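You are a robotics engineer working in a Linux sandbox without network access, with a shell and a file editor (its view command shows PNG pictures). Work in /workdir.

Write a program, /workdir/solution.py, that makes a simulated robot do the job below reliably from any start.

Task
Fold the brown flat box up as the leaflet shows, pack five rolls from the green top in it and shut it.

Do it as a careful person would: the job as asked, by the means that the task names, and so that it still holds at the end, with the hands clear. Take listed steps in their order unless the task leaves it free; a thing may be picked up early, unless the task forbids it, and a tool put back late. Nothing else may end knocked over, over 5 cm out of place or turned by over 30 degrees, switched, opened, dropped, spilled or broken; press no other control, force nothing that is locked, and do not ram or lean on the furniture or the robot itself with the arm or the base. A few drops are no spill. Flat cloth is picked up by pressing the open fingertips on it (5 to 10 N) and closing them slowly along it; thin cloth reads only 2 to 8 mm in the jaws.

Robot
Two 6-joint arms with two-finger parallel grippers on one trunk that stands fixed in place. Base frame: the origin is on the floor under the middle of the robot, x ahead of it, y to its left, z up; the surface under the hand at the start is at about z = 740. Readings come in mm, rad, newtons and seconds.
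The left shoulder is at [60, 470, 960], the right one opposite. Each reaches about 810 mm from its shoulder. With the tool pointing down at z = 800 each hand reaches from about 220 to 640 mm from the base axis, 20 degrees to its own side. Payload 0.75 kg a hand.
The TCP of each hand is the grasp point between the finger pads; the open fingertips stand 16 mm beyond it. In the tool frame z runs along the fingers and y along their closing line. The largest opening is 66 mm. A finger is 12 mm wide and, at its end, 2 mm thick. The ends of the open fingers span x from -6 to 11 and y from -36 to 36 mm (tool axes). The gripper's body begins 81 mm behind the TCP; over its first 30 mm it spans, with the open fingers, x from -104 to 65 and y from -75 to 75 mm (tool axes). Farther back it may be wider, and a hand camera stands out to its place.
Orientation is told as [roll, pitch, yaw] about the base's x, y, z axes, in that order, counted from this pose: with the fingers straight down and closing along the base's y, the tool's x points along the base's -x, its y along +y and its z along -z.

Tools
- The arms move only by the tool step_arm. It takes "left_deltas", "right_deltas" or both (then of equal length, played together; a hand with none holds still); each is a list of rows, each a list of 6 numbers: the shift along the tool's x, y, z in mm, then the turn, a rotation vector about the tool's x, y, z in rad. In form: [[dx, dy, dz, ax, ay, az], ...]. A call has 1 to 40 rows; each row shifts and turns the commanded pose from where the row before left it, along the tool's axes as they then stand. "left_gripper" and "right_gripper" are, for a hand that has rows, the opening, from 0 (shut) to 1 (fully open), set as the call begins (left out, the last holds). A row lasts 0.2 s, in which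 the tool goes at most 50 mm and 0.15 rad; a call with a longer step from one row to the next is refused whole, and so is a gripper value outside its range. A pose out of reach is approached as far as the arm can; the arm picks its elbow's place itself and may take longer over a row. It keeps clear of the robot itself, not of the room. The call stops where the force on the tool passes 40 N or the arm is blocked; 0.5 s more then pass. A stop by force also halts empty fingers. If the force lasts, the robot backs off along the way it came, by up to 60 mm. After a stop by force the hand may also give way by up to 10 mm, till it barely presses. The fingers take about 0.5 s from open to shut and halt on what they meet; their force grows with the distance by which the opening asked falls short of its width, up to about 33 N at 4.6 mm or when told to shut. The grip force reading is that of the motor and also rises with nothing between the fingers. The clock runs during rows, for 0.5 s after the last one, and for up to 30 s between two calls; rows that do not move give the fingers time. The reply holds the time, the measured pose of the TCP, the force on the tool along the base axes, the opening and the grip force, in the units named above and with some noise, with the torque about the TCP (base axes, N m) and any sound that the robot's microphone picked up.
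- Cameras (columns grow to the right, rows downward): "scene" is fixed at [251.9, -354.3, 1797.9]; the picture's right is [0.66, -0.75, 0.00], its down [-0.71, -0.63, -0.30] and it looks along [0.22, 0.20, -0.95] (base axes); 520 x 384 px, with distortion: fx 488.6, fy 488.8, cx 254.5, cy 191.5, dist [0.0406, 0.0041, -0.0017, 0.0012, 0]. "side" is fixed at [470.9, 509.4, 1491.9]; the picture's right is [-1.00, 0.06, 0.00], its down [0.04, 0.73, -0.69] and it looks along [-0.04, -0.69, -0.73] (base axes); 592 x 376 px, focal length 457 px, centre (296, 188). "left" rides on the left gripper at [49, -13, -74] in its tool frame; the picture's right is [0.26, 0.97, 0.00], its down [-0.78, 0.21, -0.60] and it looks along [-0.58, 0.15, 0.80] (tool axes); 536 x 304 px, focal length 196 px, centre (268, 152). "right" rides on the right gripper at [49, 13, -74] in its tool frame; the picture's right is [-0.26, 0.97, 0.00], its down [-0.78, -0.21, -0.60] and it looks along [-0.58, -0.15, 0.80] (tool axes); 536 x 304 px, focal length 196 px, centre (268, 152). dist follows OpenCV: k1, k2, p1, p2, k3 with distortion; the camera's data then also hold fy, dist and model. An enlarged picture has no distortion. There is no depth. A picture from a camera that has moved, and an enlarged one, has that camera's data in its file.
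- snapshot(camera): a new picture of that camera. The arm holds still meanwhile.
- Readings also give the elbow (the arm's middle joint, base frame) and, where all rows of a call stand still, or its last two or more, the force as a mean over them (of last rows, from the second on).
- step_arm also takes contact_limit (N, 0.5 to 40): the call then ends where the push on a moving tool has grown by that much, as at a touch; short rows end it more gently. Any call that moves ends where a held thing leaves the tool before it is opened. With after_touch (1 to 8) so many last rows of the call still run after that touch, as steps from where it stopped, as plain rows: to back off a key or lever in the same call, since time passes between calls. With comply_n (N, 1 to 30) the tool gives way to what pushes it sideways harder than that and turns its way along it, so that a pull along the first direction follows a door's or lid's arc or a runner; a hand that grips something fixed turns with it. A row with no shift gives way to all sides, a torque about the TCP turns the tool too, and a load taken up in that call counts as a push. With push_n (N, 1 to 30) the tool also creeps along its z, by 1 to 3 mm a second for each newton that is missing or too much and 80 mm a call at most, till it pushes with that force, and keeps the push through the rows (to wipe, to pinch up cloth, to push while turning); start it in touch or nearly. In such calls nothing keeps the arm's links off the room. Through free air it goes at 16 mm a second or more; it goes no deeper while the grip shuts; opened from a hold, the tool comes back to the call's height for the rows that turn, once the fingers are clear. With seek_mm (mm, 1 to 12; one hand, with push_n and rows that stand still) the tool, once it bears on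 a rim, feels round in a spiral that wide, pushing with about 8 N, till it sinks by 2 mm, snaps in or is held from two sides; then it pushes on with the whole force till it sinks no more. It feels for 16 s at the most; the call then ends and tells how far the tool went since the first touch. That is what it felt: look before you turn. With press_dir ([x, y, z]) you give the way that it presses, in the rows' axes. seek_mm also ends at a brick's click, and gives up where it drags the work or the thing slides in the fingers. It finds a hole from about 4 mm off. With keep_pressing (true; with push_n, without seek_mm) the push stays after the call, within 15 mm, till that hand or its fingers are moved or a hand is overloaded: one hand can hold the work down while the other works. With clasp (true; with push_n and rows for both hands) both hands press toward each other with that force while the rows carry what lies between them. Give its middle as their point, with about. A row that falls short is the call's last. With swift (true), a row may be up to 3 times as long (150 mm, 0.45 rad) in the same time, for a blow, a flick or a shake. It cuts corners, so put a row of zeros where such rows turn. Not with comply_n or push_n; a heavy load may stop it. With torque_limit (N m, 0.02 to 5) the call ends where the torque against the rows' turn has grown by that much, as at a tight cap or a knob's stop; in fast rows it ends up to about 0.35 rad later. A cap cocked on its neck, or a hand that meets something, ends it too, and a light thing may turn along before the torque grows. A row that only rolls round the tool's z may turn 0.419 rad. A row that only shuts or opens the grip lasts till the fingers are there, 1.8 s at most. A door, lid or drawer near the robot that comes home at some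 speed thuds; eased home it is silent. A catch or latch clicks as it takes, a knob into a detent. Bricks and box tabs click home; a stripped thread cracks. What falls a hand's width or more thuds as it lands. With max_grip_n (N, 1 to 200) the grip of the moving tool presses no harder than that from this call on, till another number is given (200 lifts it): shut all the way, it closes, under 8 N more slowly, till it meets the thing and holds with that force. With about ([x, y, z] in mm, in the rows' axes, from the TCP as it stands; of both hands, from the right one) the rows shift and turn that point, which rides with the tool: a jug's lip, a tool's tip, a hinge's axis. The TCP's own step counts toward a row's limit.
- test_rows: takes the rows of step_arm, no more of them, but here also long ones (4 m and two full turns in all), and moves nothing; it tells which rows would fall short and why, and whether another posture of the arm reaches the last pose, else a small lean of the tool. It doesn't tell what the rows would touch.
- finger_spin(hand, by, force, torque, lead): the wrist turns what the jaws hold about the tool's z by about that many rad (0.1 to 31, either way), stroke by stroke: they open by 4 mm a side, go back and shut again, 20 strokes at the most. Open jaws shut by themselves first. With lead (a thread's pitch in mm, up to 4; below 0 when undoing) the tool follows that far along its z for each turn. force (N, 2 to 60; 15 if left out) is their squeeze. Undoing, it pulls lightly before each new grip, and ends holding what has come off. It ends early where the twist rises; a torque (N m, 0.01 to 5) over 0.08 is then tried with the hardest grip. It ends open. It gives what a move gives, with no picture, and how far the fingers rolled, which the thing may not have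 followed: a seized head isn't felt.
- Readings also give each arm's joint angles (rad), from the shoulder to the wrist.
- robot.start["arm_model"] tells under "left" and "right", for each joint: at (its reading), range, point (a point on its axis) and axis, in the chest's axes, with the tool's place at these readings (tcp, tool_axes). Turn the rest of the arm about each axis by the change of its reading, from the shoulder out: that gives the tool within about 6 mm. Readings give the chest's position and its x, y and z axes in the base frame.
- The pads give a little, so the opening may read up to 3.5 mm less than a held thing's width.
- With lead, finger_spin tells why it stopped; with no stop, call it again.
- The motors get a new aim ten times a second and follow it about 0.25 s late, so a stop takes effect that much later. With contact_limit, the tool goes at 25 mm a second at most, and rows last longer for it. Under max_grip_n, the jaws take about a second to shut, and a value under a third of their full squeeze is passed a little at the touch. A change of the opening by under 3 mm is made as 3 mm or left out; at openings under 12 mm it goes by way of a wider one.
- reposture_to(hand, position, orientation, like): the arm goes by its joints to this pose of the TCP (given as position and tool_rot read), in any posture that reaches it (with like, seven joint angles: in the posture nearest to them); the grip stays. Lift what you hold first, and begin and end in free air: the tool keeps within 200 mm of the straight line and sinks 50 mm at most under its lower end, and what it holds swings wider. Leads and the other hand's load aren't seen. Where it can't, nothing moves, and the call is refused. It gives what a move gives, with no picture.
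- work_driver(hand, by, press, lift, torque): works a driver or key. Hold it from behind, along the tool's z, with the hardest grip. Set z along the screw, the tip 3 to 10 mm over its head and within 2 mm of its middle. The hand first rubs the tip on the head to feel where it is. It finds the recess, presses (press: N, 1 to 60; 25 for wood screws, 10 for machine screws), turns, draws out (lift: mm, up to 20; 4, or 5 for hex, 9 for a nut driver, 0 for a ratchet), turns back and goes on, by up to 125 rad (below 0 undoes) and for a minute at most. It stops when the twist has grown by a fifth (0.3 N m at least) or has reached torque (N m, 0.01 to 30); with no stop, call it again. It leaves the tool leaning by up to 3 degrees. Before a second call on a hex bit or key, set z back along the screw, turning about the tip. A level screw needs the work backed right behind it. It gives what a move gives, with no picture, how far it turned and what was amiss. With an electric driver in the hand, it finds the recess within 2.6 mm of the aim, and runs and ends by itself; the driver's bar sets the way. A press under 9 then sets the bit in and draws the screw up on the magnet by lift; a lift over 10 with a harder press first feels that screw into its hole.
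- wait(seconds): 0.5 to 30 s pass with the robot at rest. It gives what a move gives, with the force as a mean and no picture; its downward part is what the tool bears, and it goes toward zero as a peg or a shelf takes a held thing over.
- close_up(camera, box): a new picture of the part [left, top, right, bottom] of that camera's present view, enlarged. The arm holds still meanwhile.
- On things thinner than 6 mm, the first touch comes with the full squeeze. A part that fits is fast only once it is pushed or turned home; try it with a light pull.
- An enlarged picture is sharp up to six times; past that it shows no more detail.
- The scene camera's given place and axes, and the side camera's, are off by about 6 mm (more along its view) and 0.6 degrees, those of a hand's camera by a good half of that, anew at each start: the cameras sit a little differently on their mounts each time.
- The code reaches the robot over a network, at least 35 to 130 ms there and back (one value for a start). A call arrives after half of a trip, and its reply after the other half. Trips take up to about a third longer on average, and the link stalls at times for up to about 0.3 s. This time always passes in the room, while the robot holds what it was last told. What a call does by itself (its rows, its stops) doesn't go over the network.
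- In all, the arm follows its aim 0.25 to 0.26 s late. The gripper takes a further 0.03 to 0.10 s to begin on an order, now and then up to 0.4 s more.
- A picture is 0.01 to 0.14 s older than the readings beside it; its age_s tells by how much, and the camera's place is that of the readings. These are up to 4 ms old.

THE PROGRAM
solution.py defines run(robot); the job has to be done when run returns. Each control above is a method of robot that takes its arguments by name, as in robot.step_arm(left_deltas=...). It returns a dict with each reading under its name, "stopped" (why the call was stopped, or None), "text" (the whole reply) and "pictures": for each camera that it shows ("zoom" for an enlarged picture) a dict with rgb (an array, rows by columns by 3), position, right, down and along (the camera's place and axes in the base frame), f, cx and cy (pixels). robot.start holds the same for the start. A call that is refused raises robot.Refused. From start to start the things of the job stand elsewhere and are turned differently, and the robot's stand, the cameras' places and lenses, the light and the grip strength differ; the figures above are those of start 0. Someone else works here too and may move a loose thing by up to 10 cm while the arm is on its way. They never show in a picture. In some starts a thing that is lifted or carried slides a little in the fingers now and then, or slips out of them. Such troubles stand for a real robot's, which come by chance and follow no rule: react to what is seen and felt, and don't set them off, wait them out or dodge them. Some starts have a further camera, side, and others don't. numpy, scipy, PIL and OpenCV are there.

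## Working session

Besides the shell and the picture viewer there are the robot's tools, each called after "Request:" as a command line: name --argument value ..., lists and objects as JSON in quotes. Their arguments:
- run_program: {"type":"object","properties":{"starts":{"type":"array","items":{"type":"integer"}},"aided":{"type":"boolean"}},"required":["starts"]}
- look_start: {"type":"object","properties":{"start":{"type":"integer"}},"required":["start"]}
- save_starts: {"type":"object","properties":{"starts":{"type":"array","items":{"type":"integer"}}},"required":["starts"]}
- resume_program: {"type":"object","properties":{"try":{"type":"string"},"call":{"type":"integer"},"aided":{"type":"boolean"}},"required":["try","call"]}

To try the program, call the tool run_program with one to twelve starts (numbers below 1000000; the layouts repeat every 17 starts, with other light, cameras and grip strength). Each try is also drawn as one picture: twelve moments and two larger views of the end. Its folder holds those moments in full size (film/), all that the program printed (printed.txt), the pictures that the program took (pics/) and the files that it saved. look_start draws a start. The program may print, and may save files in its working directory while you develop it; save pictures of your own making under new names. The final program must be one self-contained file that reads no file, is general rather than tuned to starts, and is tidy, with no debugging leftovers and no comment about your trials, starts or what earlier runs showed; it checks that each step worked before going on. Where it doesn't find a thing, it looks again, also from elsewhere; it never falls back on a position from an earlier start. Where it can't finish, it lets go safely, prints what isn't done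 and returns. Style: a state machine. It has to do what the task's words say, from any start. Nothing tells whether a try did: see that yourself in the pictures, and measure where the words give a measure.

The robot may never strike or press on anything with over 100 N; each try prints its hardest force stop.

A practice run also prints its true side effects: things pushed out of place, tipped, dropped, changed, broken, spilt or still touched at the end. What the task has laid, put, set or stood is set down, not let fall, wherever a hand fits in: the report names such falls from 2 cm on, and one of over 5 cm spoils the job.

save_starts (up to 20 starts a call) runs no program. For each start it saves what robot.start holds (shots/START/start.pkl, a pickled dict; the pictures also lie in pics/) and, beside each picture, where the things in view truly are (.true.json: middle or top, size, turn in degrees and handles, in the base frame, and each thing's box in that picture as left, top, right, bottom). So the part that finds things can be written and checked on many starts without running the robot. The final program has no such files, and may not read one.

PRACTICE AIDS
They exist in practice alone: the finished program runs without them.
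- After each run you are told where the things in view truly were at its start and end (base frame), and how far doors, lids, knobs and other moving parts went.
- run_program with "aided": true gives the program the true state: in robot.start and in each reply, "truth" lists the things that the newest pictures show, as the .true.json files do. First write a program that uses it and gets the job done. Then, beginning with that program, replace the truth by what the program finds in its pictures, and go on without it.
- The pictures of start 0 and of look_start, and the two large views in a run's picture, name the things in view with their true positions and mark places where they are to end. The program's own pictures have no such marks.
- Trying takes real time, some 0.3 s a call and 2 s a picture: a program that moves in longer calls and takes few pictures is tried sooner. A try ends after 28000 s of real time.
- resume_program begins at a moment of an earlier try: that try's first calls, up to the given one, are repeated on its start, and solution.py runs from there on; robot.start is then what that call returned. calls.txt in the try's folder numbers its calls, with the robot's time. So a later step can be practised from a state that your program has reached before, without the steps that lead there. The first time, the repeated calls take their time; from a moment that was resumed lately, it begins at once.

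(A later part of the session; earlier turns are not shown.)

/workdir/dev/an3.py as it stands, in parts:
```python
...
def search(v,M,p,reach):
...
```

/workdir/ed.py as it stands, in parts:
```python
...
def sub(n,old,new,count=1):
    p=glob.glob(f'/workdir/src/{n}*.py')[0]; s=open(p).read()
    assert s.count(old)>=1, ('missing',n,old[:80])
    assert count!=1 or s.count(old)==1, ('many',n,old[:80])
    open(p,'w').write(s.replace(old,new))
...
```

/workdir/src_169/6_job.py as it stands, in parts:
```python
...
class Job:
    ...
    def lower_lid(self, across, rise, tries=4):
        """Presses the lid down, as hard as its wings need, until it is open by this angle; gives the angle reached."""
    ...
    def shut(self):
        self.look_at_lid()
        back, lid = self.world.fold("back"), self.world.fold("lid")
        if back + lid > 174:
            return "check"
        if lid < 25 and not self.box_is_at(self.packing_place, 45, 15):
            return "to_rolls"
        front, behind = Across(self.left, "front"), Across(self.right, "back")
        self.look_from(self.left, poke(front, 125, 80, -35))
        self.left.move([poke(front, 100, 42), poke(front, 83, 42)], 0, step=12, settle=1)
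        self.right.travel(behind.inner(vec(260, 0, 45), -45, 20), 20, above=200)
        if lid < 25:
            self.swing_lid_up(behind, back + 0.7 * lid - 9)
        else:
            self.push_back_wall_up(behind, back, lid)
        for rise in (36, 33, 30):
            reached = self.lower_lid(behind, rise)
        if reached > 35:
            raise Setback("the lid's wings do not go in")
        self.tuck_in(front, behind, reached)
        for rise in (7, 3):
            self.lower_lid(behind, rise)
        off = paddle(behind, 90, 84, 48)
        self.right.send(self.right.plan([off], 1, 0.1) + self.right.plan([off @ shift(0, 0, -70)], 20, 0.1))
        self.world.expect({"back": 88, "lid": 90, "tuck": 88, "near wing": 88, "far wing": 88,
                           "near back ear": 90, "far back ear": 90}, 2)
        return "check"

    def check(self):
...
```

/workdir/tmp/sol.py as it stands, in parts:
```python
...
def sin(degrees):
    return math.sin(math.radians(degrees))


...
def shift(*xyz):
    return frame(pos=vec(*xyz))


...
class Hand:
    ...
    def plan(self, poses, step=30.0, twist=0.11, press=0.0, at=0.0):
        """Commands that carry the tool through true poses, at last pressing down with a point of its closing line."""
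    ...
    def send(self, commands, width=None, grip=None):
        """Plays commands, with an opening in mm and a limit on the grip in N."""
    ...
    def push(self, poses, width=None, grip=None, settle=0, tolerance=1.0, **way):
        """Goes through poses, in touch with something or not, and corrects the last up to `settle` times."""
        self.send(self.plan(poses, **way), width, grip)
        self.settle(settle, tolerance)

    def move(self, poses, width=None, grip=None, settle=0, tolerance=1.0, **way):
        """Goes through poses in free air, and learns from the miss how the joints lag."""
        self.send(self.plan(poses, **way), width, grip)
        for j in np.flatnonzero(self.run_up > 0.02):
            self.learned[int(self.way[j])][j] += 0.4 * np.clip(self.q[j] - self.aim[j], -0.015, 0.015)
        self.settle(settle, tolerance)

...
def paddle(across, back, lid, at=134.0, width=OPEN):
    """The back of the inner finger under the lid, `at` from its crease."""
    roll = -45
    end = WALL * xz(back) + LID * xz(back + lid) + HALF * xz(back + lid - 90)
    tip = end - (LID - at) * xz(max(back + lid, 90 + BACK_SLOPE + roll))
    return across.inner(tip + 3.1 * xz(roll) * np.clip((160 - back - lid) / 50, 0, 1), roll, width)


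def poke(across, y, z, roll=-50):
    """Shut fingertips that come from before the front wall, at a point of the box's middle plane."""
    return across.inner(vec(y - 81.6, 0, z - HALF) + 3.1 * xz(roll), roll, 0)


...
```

```bash
cd /workdir; awk '/MARK shut.955/{f=1} f' runs/169_start441/log.txt | grep -E "lower_lid|tuck_in:17[56]7|shut:20[67][0-9] R[0-9] |SETBACK|SEE left tuck|check:.* L[0-9] |SHOT" | sed -E 's/(FBE|NBE|NFE|FFE|FS|NS|front|inner|rim)=[-0-9/]+ //g' | cut -c1-150
```

```text
967 1483s lower_lid:1747 R2 tip 6,-66,77 miss 6,2,17 w65 g0 F12,7,1 | back=80 lid=54 box 398 60 1 
968 1484s lower_lid:1747 R1 tip 4,-74,70 miss 4,-7,10 w66 g1 F9,4,9 | back=79 lid=57 box 398 59 1 
969 1484s lower_lid:1747 R1 tip 3,-83,62 miss 3,-15,2 w66 g1 F3,-1,16 | back=79 lid=58 box 398 59 1 
970 1485s lower_lid:1747 R1 tip 3,-86,58 miss 3,-19,-1 w66 g0 F5,1,18 | back=80 lid=58 box 398 59 1 
971 1486s lower_lid:1747 R1 tip 2,-82,45 miss 2,-16,-13 w66 g0 F8,8,-5 | back=86 lid=74 tuck=67 box 397 55 1 [stopped: stopped in row 1 (right hand): 
!!! SETBACK shut stopped in row 1 (right hand): the force on the tool passed its limit at 40 N (the readings are from after the stop); the commanded p
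991 1527s lower_lid:1747 R2 tip 1,-64,55 miss 1,0,-0 w66 g0 F4,2,5 | back=84 lid=67 tuck=76 box 400 52 1 
993 SEE left tuck_in:1758 ok clash 0.02 0.3s box 402 52 1.6 err [2.1 0.2 0.6] back=86/84 lid=66/68
999 1536s lower_lid:1747 R2 tip 2,-63,52 miss 2,-1,-1 w66 g0 F-10,-10,5 | back=85 lid=71 tuck=101 box 400 52 1 
1001 1538s lower_lid:1747 R1 tip 2,-62,50 miss 2,-1,0 w66 g0 F-9,-9,6 | back=85 lid=73 tuck=101 box 400 52 1 
1003 1540s lower_lid:1747 R1 tip 2,-61,48 miss 2,-1,0 w66 g1 F-8,-10,7 | back=86 lid=75 tuck=102 box 400 52 1 
1006 1542s lower_lid:1747 R1 tip 2,-60,46 miss 2,-0,0 w66 g1 F-10,-10,6 | back=86 lid=77 tuck=101 box 400 52 1 
1009 1545s lower_lid:1747 R1 tip 2,-59,45 miss 2,-1,1 w66 g1 F-8,-11,7 | back=86 lid=78 tuck=101 box 400 52 1 
1012 1547s lower_lid:1747 R1 tip 2,-59,43 miss 2,-1,1 w66 g0 F-10,-11,7 | back=86 lid=80 tuck=101 box 400 52 1 
1015 1550s tuck_in:1767 L6 tip 1,133,97 miss 1,1,-1 w0 g24 F9,-4,-7 | back=86 FW=91 lid=80 tuck=93 box 400 53 1 
1016 1551s lower_lid:1747 R2 tip 3,-57,42 miss 3,1,4 w66 g0 F-7,-8,8 | back=86 FW=91 lid=80 tuck=93 box 400 54 1 
1017 1552s lower_lid:1747 R1 tip 1,-58,35 miss 1,-1,-3 w66 g0 F-6,-6,6 | back=87 FW=91 lid=88 tuck=90 box 400 54 1 
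1018 1554s shut:2078 R5 tip -1,-106,87 miss -1,1,0 w66 g0 F11,8,-7 | back=57 FW=91 lid=55 NW=92 box 400 53 1 
!!! SETBACK check the lid does not stay shut check:2102
1038 1597s lower_lid:1747 R2 tip 6,-66,77 miss 6,2,18 w65 g0 F8,7,3 | back=83 lid=54 box 403 53 2 
1039 1598s lower_lid:1747 R1 tip 4,-75,69 miss 4,-8,10 w66 g1 F5,2,10 | back=80 lid=58 box 402 52 1 
1040 1598s lower_lid:1747 R1 tip 4,-83,62 miss 4,-16,2 w66 g2 F1,-2,20 | back=80 lid=59 box 402 52 1 
1041 1599s lower_lid:1747 R1 tip 4,-86,58 miss 4,-18,-1 w66 g2 F1,-3,23 | back=81 lid=59 box 402 52 1 
1042 1600s lower_lid:1747 R1 tip 1,-83,40 miss 1,-17,-18 w66 g2 F-11,-9,23 | back=89 lid=79 tuck=72 box 402 49 1 
1044 SEE left tuck_in:1758 ok clash 0.01 0.3s box 407 53 2.0 err [4.9 3.6 1. ] back=87/89 lid=88/86 tuck=83/43
1050 1610s tuck_in:1767 L6 tip 1,130,98 miss 1,-2,-0 w0 g23 F9,-5,-7 | back=88 lid=89 tuck=20 box 404 48 0 
!!! SETBACK check the lid does not stay shut check:2102
1071 1659s lower_lid:1747 R3 tip 4,-62,81 miss 4,6,21 w65 g0 F9,8,5 | back=83 lid=63 tuck=45 box 410 64 0 
1072 1660s lower_lid:1747 R1 tip 3,-72,75 miss 3,-5,15 w66 g0 F5,2,11 | back=78 lid=57 box 410 64 0 
1073 1661s lower_lid:1747 R1 tip 4,-84,64 miss 4,-16,4 w66 g0 F9,2,20 | back=79 lid=58 box 410 64 0 
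1074 1661s lower_lid:1747 R1 tip 4,-86,61 miss 4,-18,1 w66 g0 F7,4,18 | back=80 lid=58 box 410 64 0 
1075 1662s lower_lid:1747 R1 tip -0,-84,41 miss -0,-18,-17 w66 g0 F0,1,1 | back=87 tuck=48 box 410 63 0 [stopped: stopped in row 1 (right hand): the f
!!! SETBACK shut stopped in row 1 (right hand): the force on the tool passed its limit at 40 N (the readings are from after the stop); the commanded p
1097 SEE left tuck_in:1758 ok clash 0.02 0.2s box 413 63 0.9 err [1.4 2.  0.9] back=86/86 lid=70/71
1102 1712s lower_lid:1747 R3 tip 1,-59,49 miss 1,2,-0 w66 g2 F-11,-11,8 | back=86 lid=74 tuck=107 box 413 63 0 
1104 1714s lower_lid:1747 R2 tip 1,-58,47 miss 1,1,1 w66 g1 F-10,-11,7 | back=86 lid=76 tuck=106 box 413 64 0 
1106 1716s lower_lid:1747 R1 tip 2,-58,46 miss 2,1,2 w66 g1 F-6,-9,8 | back=86 lid=76 tuck=106 box 414 64 0 
1107 1717s lower_lid:1747 R1 tip 2,-58,45 miss 2,1,0 w66 g1 F-1,-3,6 | back=86 lid=78 tuck=106 box 414 64 0 
1109 1718s lower_lid:1747 R1 tip 2,-58,44 miss 2,1,1 w66 g1 F-6,-8,8 | back=86 lid=79 tuck=106 box 414 64 0 
1111 1720s lower_lid:1747 R1 tip 2,-57,43 miss 2,1,2 w66 g0 F-7,-9,10 | back=86 lid=80 tuck=106 box 414 64 0 
1112 1721s lower_lid:1747 R1 tip 2,-57,41 miss 2,1,0 w66 g1 F-11,-10,10 | back=87 lid=82 tuck=108 box 414 64 0 
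1115 1724s tuck_in:1767 L6 tip -1,131,97 miss -1,-1,-1 w0 g23 F8,-4,-8 | back=87 FW=90 lid=85 tuck=92 box 413 64 0 
1116 1726s lower_lid:1747 R3 tip 2,-57,35 miss 2,0,1 w66 g1 F-9,-9,12 | back=87 FW=90 lid=88 tuck=91 box 413 64 0 
1117 1728s shut:2078 R7 tip -1,-104,87 miss -1,2,-0 w66 g0 F9,8,-6 | back=87 lid=88 tuck=91 box 414 64 0 
1122 1744s check:2099 L1 tip 1,56,91 miss 1,1,1 w50 g0 F2,-2,5 | FW=90 lid=88 NW=90 tuck=91 box 414 64 0 
1123 1745s check:2099 L1 tip 1,56,88 miss 1,1,-2 w50 g0 F-9,8,2 | FW=90 lid=88 NW=90 tuck=91 box 414 64 0 
1125 1748s check:2100 L1 tip 4,54,68 miss 4,-1,14 w51 g3 F-13,16,28 | FW=90 lid=88 NW=90 tuck=90 box 416 61 0 
1126 1749s check:2100 L1 tip 5,52,68 miss 5,-3,14 w50 g1 F5,-6,6 | FW=90 lid=88 NW=90 tuck=91 box 418 59 0 [stopped: stopped in row 1 (left hand): the
!!! SETBACK check stopped in row 1 (left hand): the force on the tool passed its limit at 41 N (the readings are from after the stop); the commanded p
1139 1780s check:2099 L1 tip 0,55,86 miss 0,0,-4 w50 g0 F1,-3,4 | FW=90 lid=88 NW=90 tuck=91 box 413 61 1 
1140 1780s check:2099 L1 tip -1,57,83 miss -1,2,-7 w50 g0 F8,-9,-5 | FW=90 lid=88 NW=90 tuck=91 box 413 61 1 
1142 1784s check:2100 L1 tip 2,54,67 miss 2,-1,13 w51 g4 F-9,10,32 | FW=90 lid=88 NW=90 tuck=90 box 415 58 1 
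1143 1785s check:2100 L1 tip 4,51,68 miss 4,-4,14 w50 g1 F4,-6,6 | FW=90 lid=88 NW=90 tuck=91 box 417 56 1 [stopped: stopped in row 1 (left hand): the
!!! SETBACK check stopped in row 1 (left hand): the force on the tool passed its limit at 40 N (the readings are from after the stop); the commanded p
SHOT end FW=90 lid=88 NW=90 tuck=91 box 417 56 1 [[368.0, 93.0, 753.0, 0.0], [470.0, 15.0, 753.0, 0.0], [367.0, 13.0, 753.0, 0.0], [464.0, 102.0, 753.
```

```bash
cd /workdir; grep -h "^LID_FLAPS" src_*/6_job.py; python3 - <<'E'
from ed import *
sub(6,'''        for rise in (7, 3):
            self.lower_lid(behind, rise)
        off = paddle(behind, 90, 84, 48)
        self.right.send(self.right.plan([off], 1, 0.1) + self.right.plan([off @ shift(0, 0, -70)], 20, 0.1))
''','''        for rise in (7, 3):
            self.lower_lid(behind, rise)
        self.left.move([poke(front, 56, 100), poke(front, 56, 80)], step=15, settle=1)
        self.left.push([poke(front, 56, 60), poke(front, 56, 53)], step=4, press=2)
        off = paddle(behind, 90, 84, 48)
        self.right.send(self.right.plan([off], 1, 0.1) + self.right.plan([off @ shift(0, 0, -70)], 20, 0.1))
        self.left.send(self.left.plan([poke(front, 56, 60)], 2, 0.1) + self.left.plan([poke(front, 90, 110)], 25, 0.1))
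''')
E
./build.py dev 169/441@shut.867 truth=0 setbacks=0
```

```text
LID_FLAPS = {"near wing": (85, 165), "far wing": (85, 165), "tuck": (55, 125)}
LID_FLAPS = {"near wing": (85, 165), "far wing": (85, 165), "tuck": (55, 125)}
LID_FLAPS = {"near wing": (93, 165), "far wing": (93, 165), "tuck": (55, 125)}
LID_FLAPS = {"near wing": (93, 165), "far wing": (93, 165), "tuck": (55, 125)}
LID_FLAPS = {"near wing": (93, 165), "far wing": (93, 165), "tuck": (55, 125)}
LID_FLAPS = {"near wing": (93, 165), "far wing": (93, 165), "tuck": (55, 125)}
LID_FLAPS = {"near wing": (93, 165), "far wing": (93, 165), "tuck": (55, 125)}
LID_FLAPS = {"near wing": (93, 165), "far wing": (93, 165), "tuck": (55, 125)}
LID_FLAPS = {"near wing": (93, 165), "far wing": (93, 165), "tuck": (55, 125)}
LID_FLAPS = {"near wing": (93, 165), "far wing": (93, 165), "tuck": (55, 125)}
LID_FLAPS = {"near wing": (93, 165), "far wing": (93, 165), "tuck": (55, 125)}
LID_FLAPS = {"near wing": (93, 165), "far wing": (93, 165), "tuck": (55, 125)}
LID_FLAPS = {"near wing": (93, 165), "far wing": (93, 165), "tuck": (58, 136)}
LID_FLAPS = {"near wing": (93, 165), "far wing": (93, 165), "tuck": (58, 136)}
resume 169_start441 shut.867 867
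```

Request:
resume_program --try "169_start441" --call 867 --aided true

```text
start 441: the program ran to its end; ended at 1413 s after 55 calls; force stops 0; side effects: none; picture: runs/170_start441/film.png
truly, at the start (base frame, mm): brown flat box middle [516.0, -298.0, 741.0], turned 171.0 degrees; roll middle [463.0, 67.0, 750.0], turned 26.0 degrees; brown flat box inside top [516.0, -300.0, 743.0], turned 171.0 degrees; roll middle [454.0, -17.0, 750.0], turned 19.0 degrees; roll middle [366.0, -48.0, 750.0], turned -107.0 degrees; roll middle [370.0, 103.0, 750.0], turned -11.0 degrees; roll middle [561.0, 12.0, 750.0], turned 140.0 degrees; brown flat box right side middle [385.0, -277.0, 741.0], turned to 0.0 degrees (shut 90.0, open 0.0); brown flat box right back ear middle [368.0, -383.0, 741.0], turned to 0.0 degrees (shut 90.0, open 0.0); brown flat box right front ear middle [402.0, -171.0, 741.0], turned to -0.0 degrees (shut 90.0, open 0.0); brown flat box back wall middle [499.0, -405.0, 741.0], turned to -0.0 degrees (shut 90.0, open 0.0); brown flat box front wall middle [533.0, -191.0, 741.0], turned to -0.0 degrees (shut 90.0, open 0.0); brown flat box right lid wing middle [361.0, -490.0, 741.0], turned to 0.0 degrees (shut 90.0, open 0.0); brown flat box wall top middle [538.0, -161.0, 741.0], turned to -0.0 degrees (shut 90.0, open 0.0); brown flat box inner wall middle [543.0, -132.0, 741.0], turned to -0.0 degrees (shut 90.0, open 0.0); brown flat box lid middle [483.0, -506.0, 741.0], turned to 0.0 degrees (shut 90.0, open 0.0)
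truly, at the end (base frame, mm): brown flat box middle [393.0, 55.0, 741.0], turned -180.0 degrees; roll middle [344.0, 89.0, 753.0], turned -17.0 degrees; brown flat box inside top [393.0, 53.0, 743.0], turned -180.0 degrees; roll middle [444.0, 13.0, 753.0], turned -39.0 degrees; roll middle [343.0, 13.0, 753.0], turned 84.0 degrees; roll middle [440.0, 96.0, 753.0], turned -20.0 degrees; roll middle [393.0, 52.0, 753.0], turned -52.0 degrees; hinge pin middle [439.0, 572.0, 759.0], turned -90.0 degrees; hinge pin middle [477.0, 572.0, 759.0], turned -90.0 degrees; hinge pin middle [515.0, 572.0, 759.0], turned -90.0 degrees; pin rest middle [495.0, 575.0, 750.0], turned -90.0 degrees; brown flat box wall top middle [392.0, 133.0, 795.0], turned to 86.5 degrees (shut 90.0, open 0.0); brown flat box right front ear middle [315.0, 133.0, 768.0], turned to 89.6 degrees (shut 90.0, open 0.0); brown flat box front wall middle [392.0, 137.0, 768.0], turned to 89.5 degrees (shut 90.0, open 0.0); brown flat box inner wall middle [392.0, 130.0, 769.0], turned to 92.7 degrees (shut 90.0, open 0.0); brown flat box lid flap middle [392.0, 125.0, 769.0], turned to 86.1 degrees (shut 90.0, open 0.0)
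truly, parts that move: brown flat box right side turns from 90 (shut) to 0 (open) degrees: 0 at the start, 0 to 141.9 on the way, 89.5 at the end; brown flat box right back ear turns from 90 (shut) to 0 (open) degrees: 0 at the start, -15.1 to 171.3 on the way, 89.5 at the end; brown flat box right front ear turns from 90 (shut) to 0 (open) degrees: -0 at the start, -15.1 to 172 on the way, 89.6 at the end; brown flat box back wall turns from 90 (shut) to 0 (open) degrees: -0 at the start, -0.2 to 90.5 on the way, 87.6 at the end; brown flat box front wall turns from 90 (shut) to 0 (open) degrees: -0 at the start, -0.7 to 90.7 on the way, 89.5 at the end; brown flat box right lid wing turns from 90 (shut) to 0 (open) degrees: 0 at the start, 0 to 166.5 on the way, 92.9 at the end; brown flat box wall top turns from 90 (shut) to 0 (open) degrees: -0 at the start, -0.1 to 98.6 on the way, 86.5 at the end; brown flat box inner wall turns from 90 (shut) to 0 (open) degrees: -0 at the start, -1.4 to 110.5 on the way, 92.7 at the end
```

```bash
cd /workdir; tail -28 runs/170_start441/log.txt | sed -E 's/(FBE|NBE|NFE|FFE|FS|NS|front|inner|rim)=[-0-9/]+ //g' | cut -c1-150
```

```text
897 1364s tuck_in:1765 L1 tip 1,70,60 miss 1,3,-1 w0 g24 F-9,6,4 | back=90 lid=72 tuck=105 box 393 55 0 
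898 1365s tuck_in:1765 L1 tip 3,69,62 miss 3,1,-0 w0 g24 F-3,4,4 | back=90 lid=72 tuck=107 box 393 55 0 
899 1366s lower_lid:1747 R2 tip 1,-62,41 miss 1,-3,-2 w66 g1 F-6,-9,9 | back=90 lid=77 tuck=108 box 393 55 0 
900 1367s tuck_in:1765 L1 tip 3,69,61 miss 3,1,-1 w0 g24 F-2,0,4 | back=90 lid=78 tuck=108 box 393 55 0 
901 1367s tuck_in:1765 L1 tip 1,70,60 miss 1,3,-2 w0 g23 F-5,4,2 | back=90 lid=78 tuck=106 box 393 55 0 
902 1369s tuck_in:1767 L6 tip -1,132,99 miss -1,-0,1 w0 g24 F9,-5,-8 | back=90 FW=92 lid=79 tuck=97 box 393 55 0 
903 1370s lower_lid:1747 R2 tip 1,-61,34 miss 1,-3,-5 w66 g2 F-8,-8,8 | back=90 FW=92 lid=88 tuck=92 box 393 55 0 
904 1372s shut:2077 L7 tip -2,58,75 miss -2,0,-3 w0 g24 F-3,3,5 | back=90 lid=88 tuck=92 box 393 55 0 
905 1373s shut:2077 L1 tip -1,59,75 miss -1,1,-3 w0 g24 F-6,4,4 | back=90 lid=88 tuck=92 box 393 55 0 
906 1375s shut:2078 L7 tip 0,60,52 miss 0,2,1 w0 g23 F-7,4,10 | back=90 lid=92 tuck=89 box 393 55 0 
907 1376s shut:2080 R5 tip 1,-108,87 miss 1,-1,1 w66 g0 F9,8,-7 | back=90 lid=92 tuck=88 box 393 55 0 
908 1378s shut:2081 L7 tip 1,93,106 miss 1,1,-1 w0 g23 F8,-5,-7 | back=88 lid=91 tuck=88 box 393 55 0 
=== MARK check.908 real 70
909 1384s park:1303 R23 tip -111,-654,244 miss -0,-1,0 w66 g0 F-7,6,-6 | FW=92 lid=91 tuck=88 box 393 55 0 
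910 1387s check:2094 L14 tip -31,151,111 miss -1,1,1 w66 g0 F10,-7,-4 | lid=91 NW=93 tuck=88 box 393 55 0 
911 SEE left check:2094 ok clash 0.01 1.3s box 394 56 1.4 err [1.3 1.1 1.4] lid=89/91 NW=88/93
912 1394s check:2101 L26 tip -2,57,98 miss -2,2,-2 w50 g0 F-7,11,-0 | FW=92 lid=91 NW=93 tuck=88 box 393 55 0 
913 1395s check:2102 L1 tip -2,56,90 miss -2,1,-0 w50 g0 F2,-2,4 | FW=92 lid=91 NW=93 tuck=88 box 393 55 0 
914 1396s check:2102 L1 tip -0,56,88 miss -0,1,-2 w50 g0 F-5,5,4 | FW=92 lid=91 NW=93 tuck=88 box 393 55 0 
915 1398s check:2103 L10 tip -0,58,52 miss -0,3,-2 w50 g0 F2,-2,5 | FW=92 lid=94 NW=93 tuck=86 box 393 55 0 
916 1399s check:2103 L1 tip -0,57,52 miss -0,2,-2 w50 g0 F-9,10,2 | FW=92 lid=94 NW=93 tuck=86 box 393 55 0 
917 1400s check:2103 L1 tip 0,55,53 miss 0,0,-1 w50 g0 F-8,11,2 | FW=92 lid=94 NW=93 tuck=86 box 393 55 0 
918 1401s check:2104 L5 tip -2,54,112 miss -2,-1,2 w50 g0 F1,0,-6 | FW=92 lid=94 NW=93 tuck=86 box 393 55 0 
919 1407s check:2094 L26 tip -30,152,109 miss 0,2,-1 w66 g0 F9,-9,-2 | lid=94 NW=93 tuck=86 box 393 55 0 
920 SEE left check:2094 ok clash 0.01 1.4s box 394 56 1.5 err [1.4 0.6 1.5] lid=91/94 NW=88/93
921 1412s park:1303 L16 tip -87,376,244 miss 1,-1,-0 w66 g0 F10,-3,1 | lid=94 NW=93 tuck=86 box 393 55 0 
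SHOT end lid=94 NW=93 tuck=86 box 393 55 0 [[344.0, 89.0, 753.0, 0.0], [444.0, 13.0, 753.0, 0.0], [343.0, 13.0, 753.0, 0.0], [440.0, 96.0, 753.0, 0.0]
END real 87 offsets [-2.  -0.  -0.1  3.5  1.3  4.3] [ 0.7  0.1 -0.  -0.4 -2.5  0.2]
```

```bash
cd /workdir; for s in 446 447; do echo "## $s"; awk '/MARK shut/{c++} c>=1' runs/169_start$s/log.txt | sed -n '8,48p' | sed -E 's/(NFE|FFE|front|inner|rim)=[-0-9/]+ //g' | cut -c1-170; done; grep -n "wing\|tuck" src/1_geometry.py | head -20
```

```text
## 446
840 1307s shut:2065 R17 tip 2,-349,41 miss 2,-1,2 w20 g0 F-8,-1,6 | FS=89 NS=89 tuck=72 box 403 49 -1 
841 1309s swing_lid_up:1720 R5 tip 3,-282,33 miss 3,0,-0 w20 g0 F-9,-3,6 | FS=89 FW=90 tuck=72 box 403 49 -1 
842 1314s swing_lid_up:1723 R24 tip -0,-80,157 miss -0,-2,-2 w66 g0 F-8,-10,3 | FW=90 lid=11 NW=92 tuck=72 box 403 51 -1 
843 1317s swing_lid_up:1726 R11 tip -0,-63,94 miss -0,1,1 w66 g0 F2,0,6 | back=90 FBE=90 lid=33 NBE=90 box 403 51 -1 
844 1318s swing_lid_up:1726 R1 tip -1,-65,90 miss -1,-1,-2 w66 g0 F-1,-2,6 | back=90 FBE=90 lid=34 NBE=90 box 403 51 -1 
845 1319s swing_lid_up:1726 R4 tip 0,-67,71 miss 0,2,3 w66 g0 F-8,-8,8 | back=90 FBE=90 lid=43 NBE=90 box 403 51 -1 
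846 1320s swing_lid_up:1726 R1 tip 1,-67,69 miss 1,1,1 w66 g0 F-1,-2,7 | back=90 FBE=90 lid=44 NBE=90 box 403 51 -1 
847 1321s lower_lid:1747 R3 tip 1,-66,63 miss 1,2,3 w66 g0 F-6,-8,8 | back=90 FBE=90 lid=50 NBE=90 box 403 51 -1 
848 1322s lower_lid:1747 R1 tip 1,-65,62 miss 1,3,2 w66 g0 F-2,-3,6 | back=90 FBE=90 lid=52 NBE=90 box 403 51 -1 
849 1322s lower_lid:1747 R1 tip 1,-65,59 miss 1,1,1 w66 g0 F-5,-8,7 | back=90 FBE=90 lid=55 NBE=90 box 403 51 -1 
850 1323s lower_lid:1747 R1 tip 1,-64,56 miss 1,0,0 w66 g0 F-6,-7,8 | back=90 FBE=90 lid=58 tuck=72 box 403 51 -1 
851 1325s tuck_in:1756 L7 tip 2,138,102 miss 2,1,-0 w0 g24 F10,-5,-8 | back=90 FBE=90 FW=90 lid=59 NBE=90 tuck=72 box 403 51 -1 
852 SEE left tuck_in:1758 ok clash 0.09 0.3s box 394 46 -1.7 err [-8.7 -5.3 -0.7] back=86/90 lid=64/59
853 1327s tuck_in:1761 L5 tip 2,88,114 miss 2,1,-1 w0 g24 F-8,6,4 | back=90 FBE=90 lid=60 NBE=90 tuck=72 box 403 51 -1 
854 1328s tuck_in:1761 L1 tip 0,88,114 miss 0,0,-0 w0 g24 F11,-5,-6 | back=90 FBE=90 lid=60 NBE=90 tuck=72 box 403 51 -1 
855 1330s tuck_in:1762 L10 tip 2,63,94 miss 2,3,-1 w0 g25 F-9,8,5 | back=90 FBE=90 lid=62 NBE=90 tuck=112 box 403 51 -1 
856 1331s tuck_in:1762 L1 tip 3,62,94 miss 3,1,-1 w0 g24 F-9,7,3 | back=90 FBE=90 lid=62 NBE=90 tuck=114 box 403 51 -1 
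857 1332s tuck_in:1765 L3 tip 1,67,83 miss 1,3,-2 w0 g24 F2,-1,5 | back=90 FBE=90 lid=62 NBE=90 tuck=105 box 403 51 -1 
858 1333s lower_lid:1747 R2 tip 1,-61,53 miss 1,0,2 w66 g0 F3,1,8 | back=90 FBE=90 lid=62 NBE=90 tuck=104 box 403 51 -1 
859 1334s lower_lid:1747 R1 tip 1,-61,52 miss 1,0,1 w66 g0 F-1,-4,11 | back=90 FBE=90 lid=63 NBE=90 tuck=103 box 403 51 -1 
860 1335s tuck_in:1765 L2 tip 1,68,78 miss 1,3,-2 w0 g24 F2,1,3 | back=89 FBE=90 lid=65 NBE=90 tuck=103 box 403 51 -1 
861 1336s lower_lid:1747 R1 tip 1,-61,51 miss 1,0,2 w66 g0 F-9,-11,11 | back=90 FBE=90 lid=64 NBE=90 tuck=104 box 403 51 -1 
862 1336s tuck_in:1765 L1 tip 1,68,74 miss 1,3,-3 w0 g24 F2,0,3 | back=90 FBE=90 lid=65 NBE=90 tuck=104 box 403 51 -1 
863 1337s lower_lid:1747 R1 tip 1,-60,50 miss 1,0,2 w66 g0 F-9,-11,12 | back=90 FBE=90 lid=65 NBE=90 tuck=104 box 403 51 -1 
864 1338s tuck_in:1765 L1 tip 1,70,71 miss 1,4,-3 w0 g24 F3,-1,4 | back=90 FBE=90 lid=66 NBE=90 tuck=103 box 403 51 -1 
865 1338s lower_lid:1747 R1 tip 1,-59,50 miss 1,1,2 w66 g0 F-6,-8,11 | back=90 FBE=90 lid=66 NBE=90 tuck=102 box 403 51 -1 
866 1339s lower_lid:1747 R1 tip 1,-59,49 miss 1,1,2 w66 g0 F-6,-7,11 | back=90 FBE=90 lid=67 NBE=90 tuck=102 box 403 51 -1 
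867 1340s tuck_in:1765 L2 tip 2,71,66 miss 2,5,-3 w0 g24 F0,2,4 | back=90 FBE=90 lid=68 NBE=90 tuck=102 box 403 51 -1 
868 1341s lower_lid:1747 R1 tip 1,-59,48 miss 1,1,2 w66 g1 F-5,-7,12 | back=90 FBE=90 lid=69 NBE=90 tuck=101 box 403 51 -1 
869 1342s tuck_in:1765 L1 tip 2,71,63 miss 2,5,-3 w0 g24 F3,1,3 | back=90 FBE=90 lid=69 NBE=90 tuck=102 box 403 51 -1 
870 1342s tuck_in:1765 L1 tip 2,70,63 miss 2,4,-4 w0 g24 F-10,7,3 | back=90 FBE=90 lid=70 NBE=90 tuck=103 box 403 51 -1 
871 1343s lower_lid:1747 R1 tip 1,-59,48 miss 1,1,2 w66 g0 F-6,-8,12 | back=90 FBE=90 lid=69 NBE=90 tuck=103 box 403 51 -1 
872 1344s lower_lid:1747 R1 tip 2,-58,48 miss 2,1,2 w66 g0 F-3,-5,11 | back=90 FBE=90 lid=69 NBE=90 tuck=103 box 403 51 -1 
873 1345s tuck_in:1765 L1 tip 1,71,60 miss 1,4,-4 w0 g24 F-11,6,5 | back=90 FBE=90 lid=71 NBE=90 tuck=103 box 403 51 -1 
874 1346s tuck_in:1765 L1 tip 2,70,61 miss 2,3,-3 w0 g24 F-0,3,-11 | back=90 FBE=90 lid=70 NBE=90 tuck=104 box 403 51 -1 
875 1346s lower_lid:1747 R1 tip 2,-58,47 miss 2,1,2 w66 g0 F-4,-6,13 | back=90 FBE=90 lid=70 NBE=90 tuck=104 box 403 51 -1 
876 1347s lower_lid:1747 R1 tip 2,-58,47 miss 2,1,2 w66 g0 F-4,-6,13 | back=90 FBE=90 lid=70 NBE=90 tuck=104 box 403 51 -1 
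877 1348s tuck_in:1765 L1 tip 2,69,62 miss 2,2,-1 w0 g24 F-6,3,3 | back=90 FBE=90 lid=70 NBE=90 tuck=105 box 403 51 -1 
878 1349s tuck_in:1765 L1 tip 2,69,61 miss 2,2,-1 w0 g24 F-5,4,2 | back=90 FBE=90 lid=70 NBE=90 tuck=105 box 403 51 -1 
879 1349s lower_lid:1747 R1 tip 2,-58,47 miss 2,1,3 w66 g0 F-3,-5,14 | back=90 FBE=90 lid=70 NBE=90 tuck=105 box 404 51 -1 
880 1350s lower_lid:1747 R1 tip 2,-58,47 miss 2,1,3 w66 g0 F-0,-2,16 | back=90 FBE=90 lid=70 NBE=90 tuck=105 box 404 51 -1 
## 447
914 1456s shut:2065 R17 tip 4,-348,44 miss 4,1,5 w20 g0 F1,-1,4 | FS=90 NS=90 tuck=73 box 396 58 0 
915 1458s swing_lid_up:1720 R5 tip -3,-279,35 miss -3,1,-2 w20 g0 F-7,-3,6 | FS=90 FW=92 tuck=73 box 396 58 0 
916 1464s swing_lid_up:1723 R24 tip -3,-81,156 miss -3,-3,-3 w66 g0 F-7,-9,2 | FW=92 lid=12 NW=93 tuck=73 box 395 58 0 
917 1466s swing_lid_up:1726 R11 tip 0,-62,96 miss 0,2,4 w66 g0 F1,1,6 | back=90 FBE=90 FW=92 lid=34 box 395 58 0 
918 1467s swing_lid_up:1726 R1 tip 0,-63,93 miss 0,1,1 w66 g0 F1,1,6 | back=90 FBE=90 FW=92 lid=34 box 395 58 0 
919 1469s swing_lid_up:1726 R4 tip 1,-67,74 miss 1,2,7 w66 g0 F2,-1,7 | back=90 FBE=90 lid=42 NBE=90 box 395 58 0 
920 1470s swing_lid_up:1726 R1 tip 1,-67,71 miss 1,2,4 w66 g0 F2,1,7 | back=90 FBE=90 lid=44 NBE=90 box 395 58 0 
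921 1471s lower_lid:1747 R3 tip -1,-67,63 miss -1,1,4 w66 g0 F-6,-8,7 | back=90 FBE=90 lid=50 NBE=90 box 395 58 0 
922 1472s lower_lid:1747 R1 tip -0,-67,61 miss -0,1,2 w66 g0 F1,-1,7 | back=90 FBE=90 lid=52 NBE=90 box 395 58 0 
923 1472s lower_lid:1747 R1 tip -1,-67,57 miss -1,-1,-1 w66 g0 F-6,-6,8 | back=90 FBE=90 lid=57 tuck=73 box 395 58 0 
924 1473s lower_lid:1747 R1 tip -1,-66,54 miss -1,-1,-1 w66 g0 F-6,-7,7 | back=90 FBE=90 lid=60 tuck=73 box 395 58 0 
925 1475s tuck_in:1756 L7 tip -0,136,102 miss -0,-1,-1 w0 g24 F8,-4,-6 | back=90 FBE=90 FW=92 lid=61 NBE=90 tuck=73 box 395 58 0 
926 SEE left tuck_in:1758 ok clash 0.09 0.2s box 397 55 -0.4 err [ 2.4 -3.5 -0.4] back=87/90 lid=65/61
927 1477s tuck_in:1761 L5 tip 3,89,110 miss 3,-0,0 w0 g24 F-6,3,4 | back=90 FBE=90 lid=61 NBE=90 tuck=73 box 395 58 0 
928 1478s tuck_in:1761 L1 tip 1,88,110 miss 1,-0,0 w0 g24 F10,-5,-6 | back=90 FBE=90 lid=61 NBE=90 tuck=73 box 395 58 0 
929 1480s tuck_in:1762 L6 tip 2,64,89 miss 2,2,-1 w0 g24 F-8,6,4 | back=90 FBE=90 lid=62 NBE=90 tuck=108 box 395 58 0 
930 1481s tuck_in:1762 L1 tip 3,62,90 miss 3,0,-1 w0 g24 F-9,8,2 | back=90 FBE=90 lid=62 NBE=90 tuck=111 box 395 58 0 
931 1482s tuck_in:1765 L3 tip 2,68,81 miss 2,4,-2 w0 g24 F2,1,3 | back=90 FBE=90 lid=62 NBE=90 tuck=104 box 395 58 0 
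932 1483s lower_lid:1747 R2 tip 0,-62,52 miss 0,-1,1 w66 g0 F-3,-7,9 | back=90 FBE=90 lid=62 NBE=90 tuck=104 box 396 59 0 
933 1484s lower_lid:1747 R1 tip 0,-62,52 miss 0,-1,1 w66 g0 F-7,-8,10 | back=90 FBE=90 lid=63 NBE=90 tuck=104 box 396 59 0 
934 1485s tuck_in:1765 L1 tip 2,68,76 miss 2,4,-3 w0 g24 F3,-0,4 | back=90 FBE=90 lid=64 NBE=90 tuck=104 box 396 59 0 
935 1486s lower_lid:1747 R1 tip 0,-62,52 miss 0,-1,2 w66 g0 F-6,-8,9 | back=90 FBE=90 lid=64 NBE=90 tuck=104 box 396 59 0 
936 1486s lower_lid:1747 R1 tip 0,-62,51 miss 0,-1,1 w66 g0 F-3,-5,10 | back=90 FBE=90 lid=64 NBE=90 tuck=104 box 396 59 0 
937 1487s tuck_in:1765 L1 tip 2,70,71 miss 2,4,-4 w0 g25 F-1,3,4 | back=90 FBE=90 lid=66 NBE=90 tuck=103 box 396 59 0 
938 1488s lower_lid:1747 R1 tip 0,-62,50 miss 0,-1,1 w66 g0 F-7,-9,12 | back=90 FBE=90 lid=66 NBE=90 tuck=103 box 396 59 0 
939 1489s tuck_in:1765 L1 tip 2,70,68 miss 2,4,-4 w0 g25 F1,1,3 | back=90 FBE=90 lid=68 NBE=90 tuck=103 box 396 59 0 
940 1490s lower_lid:1747 R1 tip 0,-62,49 miss 0,-2,1 w66 g0 F-6,-9,12 | back=90 FBE=90 lid=68 NBE=90 tuck=103 box 396 59 0 
941 1491s tuck_in:1765 L1 tip 2,70,65 miss 2,4,-4 w0 g24 F0,1,4 | back=89 FBE=90 lid=69 NBE=90 tuck=103 box 396 59 0 
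942 1492s lower_lid:1747 R1 tip -0,-61,49 miss -0,-2,2 w66 g1 F-6,-8,12 | back=90 FBE=90 lid=69 NBE=90 tuck=103 box 396 59 0 
943 1492s lower_lid:1747 R1 tip 0,-61,48 miss 0,-1,1 w66 g0 F-6,-8,13 | back=90 FBE=90 lid=69 NBE=90 tuck=103 box 396 59 0 
944 1493s tuck_in:1765 L2 tip 1,71,59 miss 1,5,-5 w0 g25 F-3,3,2 | back=90 FBE=90 lid=71 NBE=90 tuck=102 box 396 59 0 
945 1494s tuck_in:1765 L1 tip 1,71,60 miss 1,4,-5 w0 g24 F-2,2,-2 | back=90 FBE=90 lid=71 NBE=90 tuck=104 box 396 59 0 
946 1495s tuck_in:1765 L1 tip 2,70,58 miss 2,3,-4 w0 g24 F-8,5,4 | back=90 FBE=90 lid=72 NBE=90 tuck=105 box 396 59 0 
947 1496s tuck_in:1765 L1 tip 2,69,58 miss 2,2,-3 w0 g24 F6,-1,-4 | back=90 FBE=90 lid=71 NBE=90 tuck=106 box 396 59 0 
948 1497s lower_lid:1747 R1 tip 0,-60,47 miss 0,-1,2 w66 g0 F-6,-8,14 | back=90 FBE=90 lid=71 NBE=90 tuck=106 box 396 59 0 
949 1498s lower_lid:1747 R1 tip 0,-60,47 miss 0,-1,2 w66 g0 F-1,-5,16 | back=90 FBE=90 lid=70 NBE=90 tuck=107 box 396 59 0 
950 1498s tuck_in:1765 L1 tip 2,69,59 miss 2,2,-3 w0 g24 F7,-2,-4 | back=90 FBE=90 lid=70 NBE=90 tuck=107 box 396 59 0 
951 1499s tuck_in:1765 L1 tip 2,68,61 miss 2,1,-1 w0 g24 F10,-1,-9 | back=88 FBE=90 lid=80 NBE=90 tuck=108 box 396 59 0 
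952 1500s tuck_in:1765 L1 tip 2,69,62 miss 2,2,1 w0 g24 F4,-0,-8 | back=87 FBE=89 lid=84 NBE=89 tuck=105 box 395 59 0 
953 1501s tuck_in:1765 L1 tip 1,69,62 miss 1,2,-0 w0 g24 F-1,2,3 | back=87 FBE=89 lid=85 NBE=89 tuck=103 box 395 58 0 
954 1503s tuck_in:1767 L6 tip 0,133,98 miss 0,1,0 w0 g24 F7,-4,-6 | back=87 FBE=89 FW=91 lid=88 NBE=89 tuck=90 box 395 58 0 
128:FLAP_LENGTH = {"near side": 53.2, "far side": 53.2, "near wing": 44.7, "far wing": 44.7, "tuck": 45.1, "rim": 57.5}
145:        "tuck": ("lid", (0, -288.2), (-1, 0), mirrored([(85.8, -333.3), (97.6, -288.2)])),
149:    wing = [(102.2, -280.9), (146.9, -264.1), (146.9, -190.6), (138.1, -173.0), (129.2, -159.5), (120.2, -149.6),
156:        panels[side + " wing"] = ("lid", (s * 102.2, 0), (0, -s), [(s * x, y) for x, y in wing][::s])
```

```bash
cd /workdir; grep -A8 "^def tuck_face" src_151/5_moves.py; grep -A18 "def tuck_in" src_151/6_job.py; cat tk.sh; cat tuck.py; for f in runs/165_start*/log.txt runs/169_start*/log.txt; do python3 - $f <<'E'
import sys,re,math
out=[]
for l in open(sys.argv[1]):
    if 'SETBACK shut' in l or 'MARK check' in l: break
    m=re.search(r'tuck_in:\d+ L\d+ tip (\S+),(\S+),(\S+) miss',l)
    if m and 'lid=' in l and 'tuck=' in l and 'back=' in l:
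        b,li,t=(int(re.search(k+r'=(\d+)',l).group(1)) for k in ('back',' lid','tuck'))
        if t<98: continue
        r=math.radians
        rise=180-b-li; ez=54.2*math.sin(r(b))+163*math.sin(r(rise))+45*math.sin(r(rise-t))
        out.append(f"{rise}:{int(m.group(3))-ez:.0f}")
print(sys.argv[1][5:17],' '.join(out))
E
done
```

```text
def tuck_face(rise, fold, r, off=0.0):
    """y and z of a point on the tuck flap's outer face, with the lid risen by an angle from shut."""
    way = rise - fold
    return (vec(-81.6 + LID * cos(rise), 54.2 + LID * sin(rise)) + r * vec(cos(way), sin(way))
            + (HALF + off) * vec(-sin(way), cos(way)))


def is_in(box, point):
    return (np.abs(apply(inverse(box), vec(*point, 0))[:2]) < (106, 81)).all()
    def tuck_in(self, front, behind, rise):
        """Holds the tuck flap bent in while the lid comes down, until its end is behind the front wall."""
        hand, tuck = self.left, self.world.fold("tuck")
        hand.move([poke(front, 115, 50), poke(front, 115, 105), poke(front, *tuck_face(rise, tuck, 32, 10))],
                  step=15, settle=1)
        for folds in ((tuck, 80, 100), (118,)):
            hand.push([poke(front, *tuck_face(rise, fold, 32)) for fold in folds], step=6, settle=1)
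        for aim, fold, r in ((20, 118, 30), (16, 114, 27), (12, 108, 22)):
            rise = max(self.lower_lid(behind, aim), 12)
            hand.push([poke(front, *tuck_face(rise, fold, r))], step=4)
        hand.move([poke(front, 100, 68), poke(front, 130, 100)], step=15)

    # ---- rolls

    def plan_carry(self, hand, roll, spots, others):
        """The least tilted poses to take a roll and to put it on the first of the spots within reach, or None."""
        for tilt in range(0, 53, 4):
            take = roll_hold(hand.name, roll, tilt, others, self.world.box())
            for spot in () if take is None else spots:
#!/bin/bash
# tk.sh RUN... : the tuck part of a log
for r in "$@"; do for f in runs/${r}_start*/log.txt; do echo $f; grep -E "push_back|tuck_in|lower_lid|SETBACK|SHOT|SEE left check" $f | sed -E 's/(FBE|NBE|FFE|NFE|FS|NS|front|inner|FW|NW|rim)=[-0-9/]+ //g; s/^[0-9]+ [0-9]+s //; s/ w[0-9]+ g[0-9]+//; s/\[\[.*//' | cut -c1-130 | head -${N:-32}; done; done
import re,glob,sys
for pat in sys.argv[1:]:
  for f in sorted(glob.glob(f'/workdir/runs/{pat}*/log.txt')):
    L=[l for l in open(f) if re.match(r'\d+ \d+s (tuck_in|lower_lid)',l)]
    out=[]; 
    i=next((k for k,l in enumerate(L) if 'tuck_in' in l),None)
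    if i is None: continue
    def val(l,k): m=re.search(r'\b'+k+r'=(-?\d+)',l); return m.group(1) if m else '?'
    out.append('lid '+' '.join(val(l,'lid') for l in L[:i]))
    for l in L[i:i+9]:
        m=re.search(r'miss (\S+)',l).group(1).split(',')
        out.append(f"{'T' if 'tuck_in' in l else 'l'}{val(l,'back')}/{val(l,'lid')}/{val(l,'tuck')}"+(f"({m[1]})" if 'tuck_in' in l else ''))
    print(f.split('/')[-2][:3],f.split('/')[-2][9:],' '.join(out))
165_start424 30:6 30:4 30:-1 25:1 22:0 17:3 17:5 15:10 15:10 13:15 13:15
165_start425 
165_start426 30:5 30:3 30:1 27:3 24:3 20:3 17:4 17:6 15:11 15:12 12:19 12:19 10:25 9:26
165_start427 28:3 28:5 28:-3 23:4 18:4 18:3 13:13 13:12
165_start428 29:4 29:4 29:-4 24:-0 18:3 18:4 14:12 14:10 11:19 11:20
165_start429 30:1 30:0 28:-3 25:0 22:2 18:5 18:4 14:12 14:11 12:15 12:18 12:19 12:19
165_start430 27:3 27:3 27:-3 20:7 20:1 14:12
165_start431 28:2 28:4 28:-3 23:2 18:5 17:7 14:11 13:15 9:26 9:26
165_start432 30:2 30:3 30:-5 26:-0 23:-0 19:1 19:0 15:7 14:11 12:17 12:19
165_start433 30:3 29:7 29:-3 25:1 24:-3 21:1 17:5
165_start434 28:3 28:3 23:4 18:6 18:5 12:16 12:17 12:17 12:17
165_start435 31:-1 31:1 30:-0 28:-2 26:-3 24:-2 23:-3 19:2 19:1 16:6 15:10 15:10 15:11 12:20 11:22
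169_start436 31:2 31:2 29:0 27:-0 25:0 24:-0 21:-1 17:5 16:6 14:11 14:12 12:19 13:16
169_start437 30:4 30:8 30:-4 24:4 20:3 17:3 17:2 13:13 13:14
169_start438 30:4 30:4 30:-4 25:1 21:3 18:1 18:4 14:14 14:11 11:20 11:20
169_start439 27:3 27:6 27:-6 19:2 19:4 19:-3 18:0 12:17 12:17
169_start440 28:5 27:7 27:1 21:3 15:11 15:10
169_start441 30:2 30:4 30:-4 27:-3 22:-1 18:1 17:2 12:15 12:19
169_start442 29:1 29:1 29:-5 25:-2 22:-3 19:-2 19:-2 16:6 16:7 15:11
169_start443 29:2 29:2 29:-2 23:3 18:1 17:5 13:15 12:18
169_start444 31:1 31:2 31:-3 26:4 24:4 20:5 17:4 17:2 15:8 15:8 12:17 12:18
169_start445 32:1 32:1 32:-4 28:0 26:-2 23:-2 20:-1 19:-0 18:0 18:1 16:7 16:8 14:13 14:13
169_start446 28:8 28:8 28:-4 26:-4 25:-5 24:-5 22:-5 21:-5 20:-2 19:-3 20:-4 20:-3 20:-4 19:-2 19:-2 18:0 18:0
169_start447 28:3 28:4 28:-6 26:-6 24:-5 22:-3 22:-6 19:-4 19:-2 18:-2 19:-4 20:-6 12:18 9:27 8:30
```

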